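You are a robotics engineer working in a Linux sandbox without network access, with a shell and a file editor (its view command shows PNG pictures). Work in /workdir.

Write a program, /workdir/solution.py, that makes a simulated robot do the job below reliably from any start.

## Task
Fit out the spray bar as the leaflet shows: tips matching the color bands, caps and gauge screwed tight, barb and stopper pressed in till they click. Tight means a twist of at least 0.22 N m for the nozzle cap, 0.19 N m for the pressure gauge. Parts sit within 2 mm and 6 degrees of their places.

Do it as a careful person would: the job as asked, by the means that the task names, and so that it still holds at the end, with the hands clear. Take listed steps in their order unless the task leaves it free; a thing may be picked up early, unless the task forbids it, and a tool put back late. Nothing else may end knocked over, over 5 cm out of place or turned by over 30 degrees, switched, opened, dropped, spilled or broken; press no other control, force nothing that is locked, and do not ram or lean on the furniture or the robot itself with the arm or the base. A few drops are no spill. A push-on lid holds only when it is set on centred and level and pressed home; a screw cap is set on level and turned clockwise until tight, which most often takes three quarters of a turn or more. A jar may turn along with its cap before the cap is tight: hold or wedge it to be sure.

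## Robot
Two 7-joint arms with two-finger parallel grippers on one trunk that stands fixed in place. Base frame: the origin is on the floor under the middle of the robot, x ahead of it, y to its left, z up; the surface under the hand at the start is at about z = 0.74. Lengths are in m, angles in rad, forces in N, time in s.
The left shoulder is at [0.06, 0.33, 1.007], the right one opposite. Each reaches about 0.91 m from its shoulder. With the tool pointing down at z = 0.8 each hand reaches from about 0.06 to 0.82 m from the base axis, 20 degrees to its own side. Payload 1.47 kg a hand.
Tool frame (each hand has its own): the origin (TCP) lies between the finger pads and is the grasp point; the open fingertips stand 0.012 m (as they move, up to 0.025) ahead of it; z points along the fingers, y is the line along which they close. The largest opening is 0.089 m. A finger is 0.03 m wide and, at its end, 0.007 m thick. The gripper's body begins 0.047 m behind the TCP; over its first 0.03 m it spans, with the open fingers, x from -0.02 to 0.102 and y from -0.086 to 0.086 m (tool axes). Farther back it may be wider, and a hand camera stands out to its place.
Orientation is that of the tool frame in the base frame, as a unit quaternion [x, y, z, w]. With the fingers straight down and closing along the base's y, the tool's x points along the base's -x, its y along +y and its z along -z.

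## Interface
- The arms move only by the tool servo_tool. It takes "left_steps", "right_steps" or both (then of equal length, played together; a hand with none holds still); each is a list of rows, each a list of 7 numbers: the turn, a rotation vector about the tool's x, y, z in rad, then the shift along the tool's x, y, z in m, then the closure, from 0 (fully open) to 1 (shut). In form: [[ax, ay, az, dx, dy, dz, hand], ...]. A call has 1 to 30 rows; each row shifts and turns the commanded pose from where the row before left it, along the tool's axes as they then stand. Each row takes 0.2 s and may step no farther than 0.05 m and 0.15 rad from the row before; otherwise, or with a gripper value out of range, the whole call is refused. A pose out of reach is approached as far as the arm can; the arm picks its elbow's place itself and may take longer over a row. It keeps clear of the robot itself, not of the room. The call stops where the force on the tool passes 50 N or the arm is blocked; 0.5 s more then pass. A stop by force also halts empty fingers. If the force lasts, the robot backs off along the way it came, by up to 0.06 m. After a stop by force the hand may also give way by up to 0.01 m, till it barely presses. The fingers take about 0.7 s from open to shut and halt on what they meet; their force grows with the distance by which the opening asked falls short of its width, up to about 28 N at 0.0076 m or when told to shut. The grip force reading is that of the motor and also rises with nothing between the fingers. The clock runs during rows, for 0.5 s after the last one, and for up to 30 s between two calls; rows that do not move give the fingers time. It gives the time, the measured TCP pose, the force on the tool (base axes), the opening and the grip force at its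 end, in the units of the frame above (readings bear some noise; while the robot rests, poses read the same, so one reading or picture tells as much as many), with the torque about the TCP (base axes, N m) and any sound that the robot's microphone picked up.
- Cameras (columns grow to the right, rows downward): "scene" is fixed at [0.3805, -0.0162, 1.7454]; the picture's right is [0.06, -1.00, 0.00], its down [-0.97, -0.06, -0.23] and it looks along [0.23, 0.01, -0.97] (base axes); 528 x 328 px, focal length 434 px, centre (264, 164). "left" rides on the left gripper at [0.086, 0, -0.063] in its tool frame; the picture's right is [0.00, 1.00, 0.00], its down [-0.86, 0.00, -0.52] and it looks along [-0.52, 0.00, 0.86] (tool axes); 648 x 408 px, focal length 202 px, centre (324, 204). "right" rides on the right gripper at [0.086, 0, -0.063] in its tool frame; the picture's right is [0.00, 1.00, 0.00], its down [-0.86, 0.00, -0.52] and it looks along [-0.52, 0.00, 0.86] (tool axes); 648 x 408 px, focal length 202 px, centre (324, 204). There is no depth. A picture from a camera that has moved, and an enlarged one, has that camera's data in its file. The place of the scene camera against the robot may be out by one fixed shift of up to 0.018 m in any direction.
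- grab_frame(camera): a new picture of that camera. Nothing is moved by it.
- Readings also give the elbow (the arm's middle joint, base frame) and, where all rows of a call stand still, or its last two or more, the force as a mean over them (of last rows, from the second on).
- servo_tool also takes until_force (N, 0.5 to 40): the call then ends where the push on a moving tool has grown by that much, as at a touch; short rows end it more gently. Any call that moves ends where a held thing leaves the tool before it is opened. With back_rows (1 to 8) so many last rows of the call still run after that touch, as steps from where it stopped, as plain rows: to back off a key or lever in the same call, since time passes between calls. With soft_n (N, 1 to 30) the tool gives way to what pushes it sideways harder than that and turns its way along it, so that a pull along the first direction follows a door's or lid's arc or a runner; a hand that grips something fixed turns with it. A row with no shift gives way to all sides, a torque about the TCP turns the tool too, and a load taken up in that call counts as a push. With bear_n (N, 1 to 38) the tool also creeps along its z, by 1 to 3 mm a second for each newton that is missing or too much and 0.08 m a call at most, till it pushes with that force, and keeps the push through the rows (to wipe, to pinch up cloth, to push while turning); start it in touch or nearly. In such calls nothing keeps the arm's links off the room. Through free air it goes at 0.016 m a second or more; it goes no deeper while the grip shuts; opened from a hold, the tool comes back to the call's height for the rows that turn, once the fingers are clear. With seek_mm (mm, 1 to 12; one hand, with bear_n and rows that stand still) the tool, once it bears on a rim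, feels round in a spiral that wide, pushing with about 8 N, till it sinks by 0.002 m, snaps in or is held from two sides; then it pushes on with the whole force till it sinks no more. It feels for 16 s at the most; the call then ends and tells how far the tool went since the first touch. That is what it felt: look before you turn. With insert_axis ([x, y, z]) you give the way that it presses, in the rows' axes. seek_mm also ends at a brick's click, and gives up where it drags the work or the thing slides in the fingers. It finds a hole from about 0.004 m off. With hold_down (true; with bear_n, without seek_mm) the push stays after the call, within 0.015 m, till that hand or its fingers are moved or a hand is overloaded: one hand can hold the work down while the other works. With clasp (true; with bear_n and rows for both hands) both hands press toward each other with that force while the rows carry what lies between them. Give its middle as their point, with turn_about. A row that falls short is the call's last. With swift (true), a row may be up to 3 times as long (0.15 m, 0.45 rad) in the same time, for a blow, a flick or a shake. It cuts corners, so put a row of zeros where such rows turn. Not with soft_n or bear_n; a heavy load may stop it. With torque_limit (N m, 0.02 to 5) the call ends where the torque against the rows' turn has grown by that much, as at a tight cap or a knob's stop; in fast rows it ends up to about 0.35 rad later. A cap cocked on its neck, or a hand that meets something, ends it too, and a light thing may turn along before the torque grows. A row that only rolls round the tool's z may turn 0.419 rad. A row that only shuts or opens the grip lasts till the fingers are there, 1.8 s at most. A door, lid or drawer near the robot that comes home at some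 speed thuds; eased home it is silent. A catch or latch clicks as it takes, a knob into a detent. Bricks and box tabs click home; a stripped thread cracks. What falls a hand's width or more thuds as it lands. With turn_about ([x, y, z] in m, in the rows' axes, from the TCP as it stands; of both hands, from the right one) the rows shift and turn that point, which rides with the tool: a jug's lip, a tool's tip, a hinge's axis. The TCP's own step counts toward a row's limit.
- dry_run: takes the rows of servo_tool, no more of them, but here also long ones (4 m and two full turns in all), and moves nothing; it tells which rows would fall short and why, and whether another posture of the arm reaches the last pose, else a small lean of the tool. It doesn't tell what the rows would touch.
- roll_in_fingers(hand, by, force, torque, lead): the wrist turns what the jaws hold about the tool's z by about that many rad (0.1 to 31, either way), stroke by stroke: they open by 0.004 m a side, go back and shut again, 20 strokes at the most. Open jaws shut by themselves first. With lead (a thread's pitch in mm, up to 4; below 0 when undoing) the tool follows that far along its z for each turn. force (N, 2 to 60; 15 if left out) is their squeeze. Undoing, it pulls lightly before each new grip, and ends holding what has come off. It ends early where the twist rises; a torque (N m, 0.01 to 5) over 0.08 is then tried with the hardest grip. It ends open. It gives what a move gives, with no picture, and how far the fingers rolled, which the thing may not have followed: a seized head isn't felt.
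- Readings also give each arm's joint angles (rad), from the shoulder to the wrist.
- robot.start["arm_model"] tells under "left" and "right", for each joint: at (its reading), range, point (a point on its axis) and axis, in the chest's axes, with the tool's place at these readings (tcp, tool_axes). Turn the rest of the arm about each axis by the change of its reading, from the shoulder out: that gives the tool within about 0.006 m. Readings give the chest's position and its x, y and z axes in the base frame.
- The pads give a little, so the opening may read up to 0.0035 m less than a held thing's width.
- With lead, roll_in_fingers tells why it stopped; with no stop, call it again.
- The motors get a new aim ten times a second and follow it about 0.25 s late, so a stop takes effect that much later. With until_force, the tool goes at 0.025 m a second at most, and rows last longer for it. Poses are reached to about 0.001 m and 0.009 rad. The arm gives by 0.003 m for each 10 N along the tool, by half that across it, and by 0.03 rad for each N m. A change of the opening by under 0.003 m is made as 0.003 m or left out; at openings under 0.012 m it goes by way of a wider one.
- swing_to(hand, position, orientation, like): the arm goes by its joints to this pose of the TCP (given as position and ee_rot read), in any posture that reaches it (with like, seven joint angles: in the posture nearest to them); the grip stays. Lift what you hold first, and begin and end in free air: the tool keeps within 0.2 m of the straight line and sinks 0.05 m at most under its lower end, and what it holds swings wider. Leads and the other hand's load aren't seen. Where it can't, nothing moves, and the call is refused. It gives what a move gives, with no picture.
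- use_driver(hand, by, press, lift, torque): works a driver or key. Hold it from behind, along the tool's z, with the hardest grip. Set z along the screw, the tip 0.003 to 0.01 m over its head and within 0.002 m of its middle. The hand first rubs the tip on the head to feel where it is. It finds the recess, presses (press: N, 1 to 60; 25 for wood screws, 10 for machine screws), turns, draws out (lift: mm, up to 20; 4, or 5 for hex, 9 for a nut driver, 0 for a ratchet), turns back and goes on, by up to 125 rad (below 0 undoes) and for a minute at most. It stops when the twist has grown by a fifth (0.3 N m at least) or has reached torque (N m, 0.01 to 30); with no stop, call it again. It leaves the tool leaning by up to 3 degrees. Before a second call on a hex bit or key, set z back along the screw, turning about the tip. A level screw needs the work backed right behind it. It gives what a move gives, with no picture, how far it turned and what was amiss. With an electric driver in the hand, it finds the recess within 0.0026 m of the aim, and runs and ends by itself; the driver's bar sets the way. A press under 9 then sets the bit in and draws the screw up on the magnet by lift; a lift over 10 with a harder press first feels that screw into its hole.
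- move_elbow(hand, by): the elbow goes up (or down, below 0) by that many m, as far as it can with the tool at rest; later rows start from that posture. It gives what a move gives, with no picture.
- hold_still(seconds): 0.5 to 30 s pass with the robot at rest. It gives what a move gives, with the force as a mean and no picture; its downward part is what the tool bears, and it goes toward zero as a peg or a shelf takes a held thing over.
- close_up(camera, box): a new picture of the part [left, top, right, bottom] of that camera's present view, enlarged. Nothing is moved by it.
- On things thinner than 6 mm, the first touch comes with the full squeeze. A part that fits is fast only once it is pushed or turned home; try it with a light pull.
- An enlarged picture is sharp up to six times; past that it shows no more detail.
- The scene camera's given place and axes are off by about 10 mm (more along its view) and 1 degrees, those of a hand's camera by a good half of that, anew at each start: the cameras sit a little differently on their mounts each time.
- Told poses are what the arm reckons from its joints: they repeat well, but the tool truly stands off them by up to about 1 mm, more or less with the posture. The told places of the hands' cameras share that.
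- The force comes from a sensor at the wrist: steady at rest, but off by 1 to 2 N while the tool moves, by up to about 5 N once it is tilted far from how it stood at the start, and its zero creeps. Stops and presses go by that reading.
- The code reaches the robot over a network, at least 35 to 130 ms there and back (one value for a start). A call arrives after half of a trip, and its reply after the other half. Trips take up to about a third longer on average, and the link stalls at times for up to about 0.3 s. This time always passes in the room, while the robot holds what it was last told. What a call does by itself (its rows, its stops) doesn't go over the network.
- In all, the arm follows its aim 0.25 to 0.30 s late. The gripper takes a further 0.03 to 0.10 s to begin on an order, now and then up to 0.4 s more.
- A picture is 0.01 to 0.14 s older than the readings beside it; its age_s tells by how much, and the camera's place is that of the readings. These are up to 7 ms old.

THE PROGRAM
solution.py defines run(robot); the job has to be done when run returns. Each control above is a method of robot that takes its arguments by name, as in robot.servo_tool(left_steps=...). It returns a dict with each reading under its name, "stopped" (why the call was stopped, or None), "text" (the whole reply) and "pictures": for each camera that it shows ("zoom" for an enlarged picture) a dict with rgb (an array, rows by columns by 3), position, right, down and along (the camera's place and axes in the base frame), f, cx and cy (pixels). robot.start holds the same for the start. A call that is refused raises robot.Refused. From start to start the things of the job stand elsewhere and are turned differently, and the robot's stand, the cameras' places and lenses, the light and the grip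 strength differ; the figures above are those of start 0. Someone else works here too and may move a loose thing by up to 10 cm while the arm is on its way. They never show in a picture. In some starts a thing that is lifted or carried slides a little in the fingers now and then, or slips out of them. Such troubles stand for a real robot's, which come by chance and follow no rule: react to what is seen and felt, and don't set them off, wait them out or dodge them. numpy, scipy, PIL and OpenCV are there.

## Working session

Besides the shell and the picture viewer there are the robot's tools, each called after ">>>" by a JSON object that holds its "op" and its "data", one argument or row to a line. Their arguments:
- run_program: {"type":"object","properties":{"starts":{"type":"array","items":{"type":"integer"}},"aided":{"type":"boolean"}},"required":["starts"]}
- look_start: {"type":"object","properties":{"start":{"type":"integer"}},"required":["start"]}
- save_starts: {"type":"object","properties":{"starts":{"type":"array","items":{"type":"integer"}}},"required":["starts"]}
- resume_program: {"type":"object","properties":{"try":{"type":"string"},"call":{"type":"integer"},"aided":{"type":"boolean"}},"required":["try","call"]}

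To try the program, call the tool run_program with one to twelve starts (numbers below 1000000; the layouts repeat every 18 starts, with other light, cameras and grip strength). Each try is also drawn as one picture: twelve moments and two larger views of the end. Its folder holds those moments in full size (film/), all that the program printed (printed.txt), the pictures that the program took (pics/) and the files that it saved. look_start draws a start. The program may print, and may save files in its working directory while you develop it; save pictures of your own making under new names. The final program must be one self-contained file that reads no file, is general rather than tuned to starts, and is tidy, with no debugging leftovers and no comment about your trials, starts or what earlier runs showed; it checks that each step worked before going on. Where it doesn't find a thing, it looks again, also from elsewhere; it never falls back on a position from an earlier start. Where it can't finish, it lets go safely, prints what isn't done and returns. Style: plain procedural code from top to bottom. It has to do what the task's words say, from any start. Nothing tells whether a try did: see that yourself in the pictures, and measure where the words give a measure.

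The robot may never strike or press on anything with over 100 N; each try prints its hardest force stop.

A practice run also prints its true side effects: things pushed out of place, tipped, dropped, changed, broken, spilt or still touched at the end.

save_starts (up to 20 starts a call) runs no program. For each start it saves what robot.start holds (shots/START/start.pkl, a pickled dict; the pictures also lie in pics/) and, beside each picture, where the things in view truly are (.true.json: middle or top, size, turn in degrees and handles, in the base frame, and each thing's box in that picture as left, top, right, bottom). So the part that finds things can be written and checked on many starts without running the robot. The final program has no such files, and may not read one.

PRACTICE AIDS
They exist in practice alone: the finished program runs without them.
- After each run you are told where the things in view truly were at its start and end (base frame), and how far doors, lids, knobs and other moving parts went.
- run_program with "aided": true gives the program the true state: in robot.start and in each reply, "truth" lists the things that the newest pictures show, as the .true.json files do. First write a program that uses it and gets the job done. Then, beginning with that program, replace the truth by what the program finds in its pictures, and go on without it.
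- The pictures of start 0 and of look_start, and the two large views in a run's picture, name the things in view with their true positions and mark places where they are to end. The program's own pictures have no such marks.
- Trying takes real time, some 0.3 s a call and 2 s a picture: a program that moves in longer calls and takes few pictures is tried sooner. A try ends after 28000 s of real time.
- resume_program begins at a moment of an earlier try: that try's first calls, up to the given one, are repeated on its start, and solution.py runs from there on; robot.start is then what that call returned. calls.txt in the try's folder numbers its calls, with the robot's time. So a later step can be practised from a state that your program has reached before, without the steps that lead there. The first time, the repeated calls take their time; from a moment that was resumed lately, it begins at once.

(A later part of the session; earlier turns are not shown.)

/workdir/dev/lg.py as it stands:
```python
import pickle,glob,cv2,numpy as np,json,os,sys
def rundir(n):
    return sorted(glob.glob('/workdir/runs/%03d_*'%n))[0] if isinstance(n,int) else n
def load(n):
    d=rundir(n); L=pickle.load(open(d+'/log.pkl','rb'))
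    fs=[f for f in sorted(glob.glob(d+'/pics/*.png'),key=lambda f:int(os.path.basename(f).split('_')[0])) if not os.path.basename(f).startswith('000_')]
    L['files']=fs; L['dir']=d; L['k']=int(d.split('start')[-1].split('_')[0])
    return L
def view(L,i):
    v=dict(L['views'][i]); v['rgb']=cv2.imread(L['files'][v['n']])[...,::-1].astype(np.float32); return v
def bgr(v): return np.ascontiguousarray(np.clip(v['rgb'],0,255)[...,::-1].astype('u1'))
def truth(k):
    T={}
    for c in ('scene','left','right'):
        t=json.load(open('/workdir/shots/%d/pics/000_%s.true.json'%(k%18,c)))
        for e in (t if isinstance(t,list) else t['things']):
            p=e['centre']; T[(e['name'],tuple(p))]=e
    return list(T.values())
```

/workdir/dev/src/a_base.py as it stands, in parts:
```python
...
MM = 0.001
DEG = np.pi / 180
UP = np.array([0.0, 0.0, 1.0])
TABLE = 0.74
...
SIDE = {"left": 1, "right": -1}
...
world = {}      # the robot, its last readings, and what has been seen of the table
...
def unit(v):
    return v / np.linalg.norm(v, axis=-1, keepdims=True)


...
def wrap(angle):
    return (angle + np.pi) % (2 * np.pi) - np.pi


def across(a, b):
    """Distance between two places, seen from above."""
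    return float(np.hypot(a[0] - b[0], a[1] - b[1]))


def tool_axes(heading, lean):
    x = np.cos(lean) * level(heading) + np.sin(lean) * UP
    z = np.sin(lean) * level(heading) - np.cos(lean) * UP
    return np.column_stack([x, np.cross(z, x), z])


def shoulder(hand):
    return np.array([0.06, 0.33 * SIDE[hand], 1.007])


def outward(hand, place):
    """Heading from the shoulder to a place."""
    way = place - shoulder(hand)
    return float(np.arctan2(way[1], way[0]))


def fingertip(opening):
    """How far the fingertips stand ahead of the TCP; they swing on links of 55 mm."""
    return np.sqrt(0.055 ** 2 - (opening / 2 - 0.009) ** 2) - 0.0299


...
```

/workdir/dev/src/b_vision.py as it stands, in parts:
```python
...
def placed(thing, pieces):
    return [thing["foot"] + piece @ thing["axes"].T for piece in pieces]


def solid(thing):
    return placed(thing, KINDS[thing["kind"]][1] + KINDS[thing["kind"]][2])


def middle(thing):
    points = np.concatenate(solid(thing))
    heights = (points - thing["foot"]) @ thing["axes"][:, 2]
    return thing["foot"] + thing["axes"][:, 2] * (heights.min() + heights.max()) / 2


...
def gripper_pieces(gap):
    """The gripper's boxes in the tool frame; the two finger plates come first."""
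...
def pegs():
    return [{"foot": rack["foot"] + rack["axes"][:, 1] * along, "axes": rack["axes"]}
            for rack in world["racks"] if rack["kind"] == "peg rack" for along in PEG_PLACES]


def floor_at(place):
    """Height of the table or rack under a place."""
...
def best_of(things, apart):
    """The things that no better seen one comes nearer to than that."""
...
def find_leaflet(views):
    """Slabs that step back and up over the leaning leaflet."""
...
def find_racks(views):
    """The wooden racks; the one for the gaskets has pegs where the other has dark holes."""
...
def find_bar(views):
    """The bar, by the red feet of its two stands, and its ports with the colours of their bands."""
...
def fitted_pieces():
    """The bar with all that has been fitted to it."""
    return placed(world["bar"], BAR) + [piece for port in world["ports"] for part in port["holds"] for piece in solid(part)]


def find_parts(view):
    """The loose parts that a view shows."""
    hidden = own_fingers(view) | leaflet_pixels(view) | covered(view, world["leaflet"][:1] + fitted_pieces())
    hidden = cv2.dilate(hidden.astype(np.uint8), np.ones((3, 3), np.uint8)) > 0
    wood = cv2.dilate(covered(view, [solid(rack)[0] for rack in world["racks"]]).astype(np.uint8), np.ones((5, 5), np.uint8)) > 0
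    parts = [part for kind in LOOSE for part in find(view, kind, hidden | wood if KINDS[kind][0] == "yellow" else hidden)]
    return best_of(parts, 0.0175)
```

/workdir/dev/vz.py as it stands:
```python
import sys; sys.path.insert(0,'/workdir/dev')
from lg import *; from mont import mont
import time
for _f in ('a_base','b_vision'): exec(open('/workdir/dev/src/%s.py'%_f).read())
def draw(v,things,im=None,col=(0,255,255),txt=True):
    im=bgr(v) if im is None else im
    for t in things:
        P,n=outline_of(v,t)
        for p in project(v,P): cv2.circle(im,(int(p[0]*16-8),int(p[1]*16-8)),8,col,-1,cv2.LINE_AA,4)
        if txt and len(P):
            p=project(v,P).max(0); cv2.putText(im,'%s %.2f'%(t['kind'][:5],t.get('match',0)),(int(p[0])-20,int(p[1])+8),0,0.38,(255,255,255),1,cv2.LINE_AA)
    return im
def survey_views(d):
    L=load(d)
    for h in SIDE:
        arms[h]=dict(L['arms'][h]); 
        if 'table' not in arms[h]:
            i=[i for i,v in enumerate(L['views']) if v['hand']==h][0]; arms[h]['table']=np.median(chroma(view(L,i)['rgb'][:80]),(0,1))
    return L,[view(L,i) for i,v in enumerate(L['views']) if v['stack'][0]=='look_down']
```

```bash
cd /workdir && cat > dev/src/c_plan.py <<'EOF'


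# ---------------------------------------------------------------- choosing how to take and place a part

# Per kind, in mm: how deep its foot ends under the port's rim, and how far over its foot the fingers
# must stay to let it in.
SEATS = {"strainer": (34, 17), "gasket": (7.5, -2), "tip": (3.5, 5.5), "cap": (12, 1), "gauge": (10, 16),
         "barb": (14, 15), "stopper": (13, 14)}
SCREWED = ("cap", "gauge")
JAW_ROOM = 6 * MM
MARGINS = (1.5, 3.5, 7.0)
HEADINGS = np.arange(-180, 180, 10) * DEG


def seat_of(kind):
    return np.array(SEATS[kind.split()[-1]]) * MM


def grips_for(kind):
    """The sound ways to hold a kind of part between the pads.

    Each has the tool's lean while the part is upright, the part's foot in the tool frame, the width
    held, how well the pads cover it, and the height of the fingers' lowest corner over the foot.
    """
    known = world.setdefault("grips", {})
    if kind not in known:
        pieces = [(np.abs(piece[:, 0]).max(), piece[:, 2].min(), piece[:, 2].max())
                  for piece in KINDS[kind][1] + KINDS[kind][2]]
        grid = np.meshgrid(np.arange(-180, 180, 5) * DEG, np.arange(-28, 29, 2) * MM, np.arange(-28, 80, 1.0) * MM)
        lean, ahead, high = (values.reshape(-1, 1) for values in grid)
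        width, cover, tip = np.zeros((3, len(lean)))

        def depth(s, h, end):
            x, z = (s - ahead) * np.cos(lean) + (h - high) * np.sin(lean), (s - ahead) * np.sin(lean) - (h - high) * np.cos(lean)
            return np.minimum(0.015 - np.abs(x), np.minimum(end - 0.001 - z, z - end + 0.037))

        for radius, bottom, top in sorted(pieces):
            end = fingertip(2 * radius)
            section = np.meshgrid(np.linspace(-radius, radius, 7), (bottom, top))
            touched = (depth(section[0].ravel(), section[1].ravel(), end) > -1.5 * MM).any(1)
            held = np.clip(depth(0, np.linspace(bottom, top, 7)[1:-1], end) / (3 * MM), 0, 1).mean(1)
            touched |= held > 0
            width[touched], tip[touched] = 2 * radius, end
            cover[touched] = held[touched] * (top - bottom > 2.5 * MM)
        lean, ahead, high = lean[:, 0], ahead[:, 0], high[:, 0]
        foot = np.column_stack([-ahead * np.cos(lean) - high * np.sin(lean), 0 * lean, high * np.cos(lean) - ahead * np.sin(lean)])
        grips = {"lean": lean, "foot": foot, "width": width, "cover": cover, "tip": tip, "ahead": ahead,
                 "lowest": high - finger_drop(lean, tip)}
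        known[kind] = {name: values[cover > 0.3] for name, values in grips.items()}
    return known[kind]


def finger_drop(lean, tip):
    """How far the fingers' lowest corner lies under the TCP."""
    return (tip - 0.5 * MM) * np.cos(lean) + 15.5 * MM * np.abs(np.sin(lean))


def skin(piece, spacing):
    """Points all over a box."""
    low, high = piece.min(0), piece.max(0)
    points = np.stack(np.meshgrid(*[np.linspace(a, b, int((b - a) / spacing) + 2) for a, b in zip(low, high)]), -1).reshape(-1, 3)
    return points[(np.isclose(points, low) | np.isclose(points, high)).any(1)]


def gripper_points(width):
    """Points on the fingers, shut on that width and opened, and points on the rest of the hand."""
    known = world.setdefault("skins", {})
    if width not in known:
        opened = gripper_pieces(width + JAW_ROOM)
        known[width] = (np.concatenate([skin(piece, 0.004) for piece in opened[:4] + gripper_pieces(width)[:2]]),
                        np.concatenate([skin(piece, 0.012) for piece in opened[4:]]))
    return known[width]


def obstacles(without):
    """The pieces of all that stands on the table, but for one loose part or one port's neck."""
    things = [thing for thing in world["racks"] + world["parts"] if thing is not without]
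    pieces = [piece for thing in things for piece in solid(thing)] + [piece for peg in pegs() for piece in placed(peg, PEG)]
    fitted = [piece for piece in fitted_pieces()
              if without is None or "bore" not in without or across(piece.mean(0), without["foot"]) > 0.01 or piece[:, 2].max() < TABLE + 0.05]
    return pieces + fitted + world["leaflet"]


def height_maps(centre, pieces):
    """Heights around a place in cells of 1 mm, once for each of the margins."""
    corner = centre[:2] - 0.35
    heights = np.full((700, 700), TABLE, np.float32)
    for piece in sorted(pieces, key=lambda piece: piece[:, 2].max()):
        cells = np.round((piece[:, 1::-1] - corner[::-1]) / MM).astype(np.int32)
        cv2.fillConvexPoly(heights, cv2.convexHull(cells), float(piece[:, 2].max()))
    discs = [cv2.getStructuringElement(cv2.MORPH_ELLIPSE, (int(2 * margin + 1.5) | 1,) * 2) for margin in MARGINS]
    return corner, [cv2.dilate(heights, disc) for disc in discs]


def room_under(maps, margin, points):
    """For each set of points, the least height by which they clear what is under them."""
    corner, layers = maps
    cells = np.clip(np.round((points[..., :2] - corner) / MM).astype(int), 0, 699)
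    return (points[..., 2] - layers[margin][cells[..., 0], cells[..., 1]]).min(-1)


def wrist_places(hand, places, axes):
    """Where the wrist's middle is for these tool poses."""
    along = axes[..., 2]
    flange = places - 0.247 * along
    back = shoulder(hand) - flange
    return flange + 0.076 * unit(back - along * (back * along).sum(-1, keepdims=True))


def stretch(hand, places, axes):
    """Distance from shoulder to wrist; the arm is straight at 0.649."""
    return np.linalg.norm(wrist_places(hand, places, axes) - shoulder(hand), axis=-1)


def stances(thing):
    """The headings from which a thing can be held, each with the difference from its upright lean."""
    axis = thing["axes"][:, 2]
    tilt, heading = np.arccos(np.clip(axis[2], -1, 1)), np.arctan2(axis[1], axis[0])
    if abs(axis[2]) > 0.995:
        return HEADINGS, np.full(len(HEADINGS), -tilt)
    return np.array([heading, heading + np.pi]), np.array([-tilt, tilt])


def can_stand(thing, grips, floor):
    """Which grips leave the tool at a workable lean with the fingers over the floor."""
    good = np.zeros(len(grips["lean"]), bool)
    for offset in set(stances(thing)[1]):
        lean = wrap(grips["lean"] + offset)
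        height = thing["foot"][2] - grips["foot"][:, 0] * np.sin(lean) + grips["foot"][:, 2] * np.cos(lean)
        good |= (lean > -38 * DEG) & (lean < 68 * DEG) & (height - finger_drop(lean, grips["tip"]) > floor + 0.3 * MM)
    return good


def stance_costs(thing, grip, maps):
    """The tool poses that hold a thing with that grip, and for each hand what speaks against them."""
    headings, offsets = stances(thing)
    leans = wrap(grip["lean"] + offsets)
    axes = np.array([tool_axes(heading, lean) for heading, lean in zip(headings, leans)])
    places = thing["foot"] - axes @ grip["foot"]
    fingers, body = (places[:, None] + points @ axes.transpose(0, 2, 1) for points in gripper_points(grip["width"]))
    tight = [room_under(maps, margin, fingers) < 0.2 * MM for margin in range(3)]
    cost = np.select(tight, [np.inf, 2.0, 0.7], 0.0) + np.interp(room_under(maps, 2, body), (0.002, 0.003, 0.012), (1e3, 1.5, 0))
    costs = {}
    for hand in SIDE:
        under_wrist = wrist_places(hand, places, axes)[:, None] + np.r_[RING[::3] * 0.04 - UP * 0.05, [-UP * 0.065]]
        askew = np.abs(wrap(headings - outward(hand, thing["foot"])))
        costs[hand] = (cost + np.interp(stretch(hand, places, axes), (0.22, 0.27, 0.6, 0.637, 0.638), (1e3, 0, 0, 1.5, 1e3))
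                       + np.where((room_under(maps, 2, under_wrist) < 0.008) | (leans < -38 * DEG) | (leans > 68 * DEG), 1e3, 0)
                       + 0.5 * askew + 2.0 * np.maximum(leans, 0) * np.sin(np.minimum(askew, np.pi / 2)) ** 2 * (leans > 0.6))
    return [(place, heading, lean) for place, heading, lean in zip(places, headings, leans)], costs


def stroke_around(costs, best):
    """How many heading steps are free on either side of the best one, up to 60 degrees."""
    return [next(step for step in range(1, 8) if step == 7 or costs[(best + way * step) % len(costs)] > 5) - 1 for way in (1, -1)]


def plan_move(part, goal, port=None, hands=tuple(SIDE)):
    """The best hand, grip and tool poses to bring a part to a goal pose, or None."""
    kind = part["kind"]
    grips = grips_for(kind)
    depth, least = seat_of(kind)
    usable = can_stand(part, grips, floor_at(middle(part))) & can_stand(goal, grips, TABLE)
    base = 4 * (1 - grips["cover"]) + np.abs(grips["ahead"]) / 0.03
    if port:
        usable &= (grips["lowest"] >= least) & (grips["lean"] > -1 * DEG)
        base = base + np.abs(grips["lean"] - 32 * DEG) / (20 * DEG) + (grips["lowest"] - least) / 0.02 * (kind not in ("strainer", "gasket"))
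        base = base + np.maximum(0, least + 0.003 - grips["lowest"]) / 0.003 * (kind in ("strainer", "gasket"))
    else:
        base = base + np.abs(wrap(grips["lean"] + stances(part)[1][0])) / (90 * DEG)
    here, there = height_maps(part["foot"], obstacles(part)), height_maps(goal["foot"], obstacles(port or part))
    best, tried = {"cost": 12.0}, set()
    for index in np.flatnonzero(usable)[np.argsort(base[usable])]:
        grip = {name: values[index] for name, values in grips.items()}
        alike = (grip["lean"], round(grip["ahead"] / 0.004), round(grip["lowest"] / 0.003))
        if base[index] >= best["cost"] or len(tried) > 400:
            break
        if alike in tried:
            continue
        tried.add(alike)
        picks, pick_costs = stance_costs(part, grip, here)
        if min(pick_costs[hand].min() for hand in hands) + base[index] >= best["cost"]:
            continue
        sunk = 0 if not port else depth if kind in SCREWED else min(depth, grip["lowest"] - 0.001)
        puts, put_costs = stance_costs(dict(goal, foot=goal["foot"] - UP * sunk), grip, there)
        for hand in hands:
            pick, put = pick_costs[hand].argmin(), put_costs[hand].argmin()
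            cost = base[index] + pick_costs[hand][pick] + put_costs[hand][put] + 0.5 * (hand != world["at work"])
            stroke = stroke_around(put_costs[hand], put) if port and kind in SCREWED else (6, 6)
            cost += np.interp(sum(stroke), (3, 4, 10), (1e3, 2, 0))
            if cost < best["cost"]:
                best = {"cost": cost, "hand": hand, "grip": grip, "pick": picks[pick], "put": puts[put],
                        "stroke": (puts[put][1] + stroke[0] * 10 * DEG, puts[put][1] - stroke[1] * 10 * DEG)}
    return best if "hand" in best else None
EOF
cat >> dev/vz.py <<'EOF'
exec(open('/workdir/dev/src/c_plan.py').read())
def setup(d):
    L,vs=survey_views(d); world['racks']=[]; world['at work']='left'
    world['leaflet']=find_leaflet(vs); world['racks']=find_racks(vs); world['bar'],world['ports']=find_bar(vs)
    world['parts']=best_of(sum([find_parts(v) for v in vs],[]),0.0175)
    return L,vs
def short(p):
    if not p: return 'NONE'
    g=p['grip']
    return '%s c%.1f lean %d/%d/%d head %d/%d ahead %.0f low %.1f w %.0f cov %.2f str %d'%(p['hand'][0],p['cost'],*np.degrees([p['pick'][2],g['lean'],p['put'][2],p['pick'][1],p['put'][1]]).round(),g['ahead']*1e3,g['lowest']*1e3,g['width']*1e3,g['cover'],round(np.degrees(p['stroke'][0]-p['stroke'][1])))
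EOF
cat > dev/t9.py <<'EOF'
exec(open('/workdir/dev/vz.py').read())
for d in sys.argv[1:]:
    L,vs=setup(d); print(d)
    N=world['ports'][2:6]; jobs=[]
    for kind in LOOSE:
        P=sorted([p for p in world['parts'] if p['kind']==kind],key=lambda p:-p['worth'])
        if kind in('strainer','gasket','cap'): jobs+=list(zip(sorted(P[:4],key=lambda p:-p['foot'][1]),N))
        elif P: jobs.append((P[0],[p for p in N if kind.startswith(p['band'])][0] if 'tip' in kind else world['ports'][{'gauge':1,'barb':0,'stopper':6}[kind]]))
    world['parts']=[j[0] for j in jobs]
    for part,port in jobs:
        t=time.time(); p=plan_move(part,dict(kind=part['kind'],foot=port['foot'],axes=np.eye(3)),port)
        print('  %-10s'%part['kind'],middle(part).round(2)[:2],'->%.2f'%port['foot'][1],short(p),'%.1fs'%(time.time()-t))
        world['parts']=[q for q in world['parts'] if q is not part]
        port['holds'].append(dict(part,foot=port['foot']-UP*seat_of(part['kind'])[0],axes=np.eye(3)))
EOF
python3 dev/t9.py runs/010_start12 runs/010_start3
```

```text
runs/010_start12
  strainer   [0.77 0.42] ->0.09 l c0.3 lean 30/30/30 head 10/-20 ahead 0 low 19.9 w 19 cov 0.96 str 120 0.4s
  strainer   [0.74 0.37] ->0.02 l c0.5 lean 35/35/35 head 0/-20 ahead -2 low 20.0 w 19 cov 0.94 str 120 0.1s
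  strainer   [0.67 0.06] ->-0.06 r c0.8 lean 30/30/30 head 30/20 ahead 0 low 19.9 w 19 cov 0.96 str 120 0.1s
  gasket     [0.69 0.32] ->0.09 l c5.2 lean 30/30/30 head 60/-20 ahead 0 low -1.1 w 18 cov 0.52 str 120 0.4s
  gasket     [0.69 0.27] ->0.02 l c5.9 lean 30/30/30 head 60/-20 ahead 0 low -1.1 w 18 cov 0.52 str 120 0.4s
  gasket     [0.69 0.22] ->-0.06 r c6.6 lean 50/50/50 head 50/20 ahead -8 low -1.7 w 18 cov 0.59 str 120 0.4s
  gasket     [0.69 0.17] ->-0.13 r c6.4 lean 50/50/50 head 50/10 ahead -8 low -1.7 w 18 cov 0.59 str 120 0.5s
  green tip  [0.61 0.07] ->0.09 NONE 0.4s
  yellow tip [0.77 0.29] ->0.02 NONE 0.3s
  blue tip   [ 0.45 -0.19] ->-0.06 NONE 0.3s
  red tip    [ 0.62 -0.07] ->-0.13 NONE 0.3s
  cap        [0.45 0.17] ->0.09 l c1.4 lean 30/30/30 head 20/-20 ahead 0 low 1.4 w 33 cov 0.77 str 100 0.2s
  cap        [ 0.7  -0.05] ->0.02 l c1.8 lean 35/35/35 head -30/-20 ahead -2 low 1.4 w 33 cov 0.78 str 80 0.1s
  cap        [ 0.49 -0.07] ->-0.06 r c1.6 lean 35/35/35 head 30/20 ahead -2 low 1.4 w 33 cov 0.78 str 100 0.1s
  cap        [ 0.72 -0.22] ->-0.13 r c1.8 lean 30/30/30 head 30/10 ahead 0 low 1.4 w 33 cov 0.77 str 110 0.1s
  gauge      [ 0.71 -0.15] ->0.17 l c0.4 lean 35/35/35 head -40/-10 ahead -4 low 16.2 w 52 cov 1.00 str 120 0.4s
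  barb       [0.54 0.14] ->0.24 l c5.6 lean -32/65/65 head -100/-10 ahead -20 low 27.6 w 17 cov 0.52 str 120 0.4s
  stopper    [0.72 0.08] ->-0.20 NONE 0.2s
runs/010_start3
  strainer   [0.44 0.06] ->-0.11 l c0.3 lean 30/30/30 head -40/-30 ahead 0 low 19.9 w 19 cov 0.96 str 120 0.0s
  strainer   [ 0.58 -0.14] ->-0.18 r c0.8 lean 30/30/30 head 20/10 ahead 0 low 19.9 w 19 cov 0.96 str 120 0.1s
  strainer   [ 0.65 -0.21] ->-0.26 r c0.8 lean 30/30/30 head 10/10 ahead 0 low 19.9 w 19 cov 0.96 str 120 0.1s
  strainer   [ 0.44 -0.36] ->-0.33 r c1.3 lean 30/30/30 head -70/0 ahead 0 low 19.9 w 19 cov 0.96 str 120 0.3s
  gasket     [0.59 0.12] ->-0.11 r c5.9 lean 15/15/15 head 40/20 ahead 4 low -1.8 w 18 cov 0.63 str 120 0.4s
  gasket     [0.6  0.09] ->-0.18 r c7.7 lean 0/0/0 head 70/40 ahead 4 low 0.4 w 18 cov 0.38 str 120 0.1s
  gasket     [0.59 0.02] ->-0.26 r c6.2 lean 15/15/15 head 30/10 ahead 6 low -0.8 w 18 cov 0.50 str 120 0.4s
  gasket     [ 0.59 -0.04] ->-0.33 r c4.6 lean -11/25/25 head -77/0 ahead 2 low -1.8 w 18 cov 0.73 str 120 0.1s
  green tip  [ 0.63 -0.42] ->-0.11 NONE 0.0s
  yellow tip [ 0.37 -0.05] ->-0.18 NONE 0.0s
  blue tip   [ 0.66 -0.12] ->-0.26 NONE 0.0s
  red tip    [ 0.45 -0.18] ->-0.33 NONE 0.0s
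  cap        [0.73 0.14] ->-0.11 l c1.2 lean 35/35/35 head -20/-30 ahead -2 low 1.4 w 33 cov 0.78 str 110 0.0s
  cap        [ 0.52 -0.17] ->-0.18 r c1.6 lean 30/30/30 head 20/10 ahead 0 low 1.4 w 33 cov 0.77 str 120 0.1s
  cap        [ 0.66 -0.36] ->-0.26 r c3.0 lean 30/30/30 head 0/10 ahead -4 low 1.4 w 33 cov 0.63 str 120 0.5s
  cap        [ 0.68 -0.52] ->-0.33 r c1.6 lean 30/30/30 head -20/0 ahead 0 low 1.4 w 33 cov 0.77 str 120 0.1s
  gauge      [ 0.42 -0.5 ] ->-0.03 r c1.2 lean 30/30/30 head -90/20 ahead 0 low 16.3 w 52 cov 1.00 str 110 0.6s
  barb       [ 0.49 -0.3 ] ->0.04 l c6.3 lean -32/65/65 head 149/-20 ahead -20 low 27.6 w 17 cov 0.52 str 120 0.0s
  stopper    [ 0.52 -0.24] ->-0.40 NONE 0.0s
```

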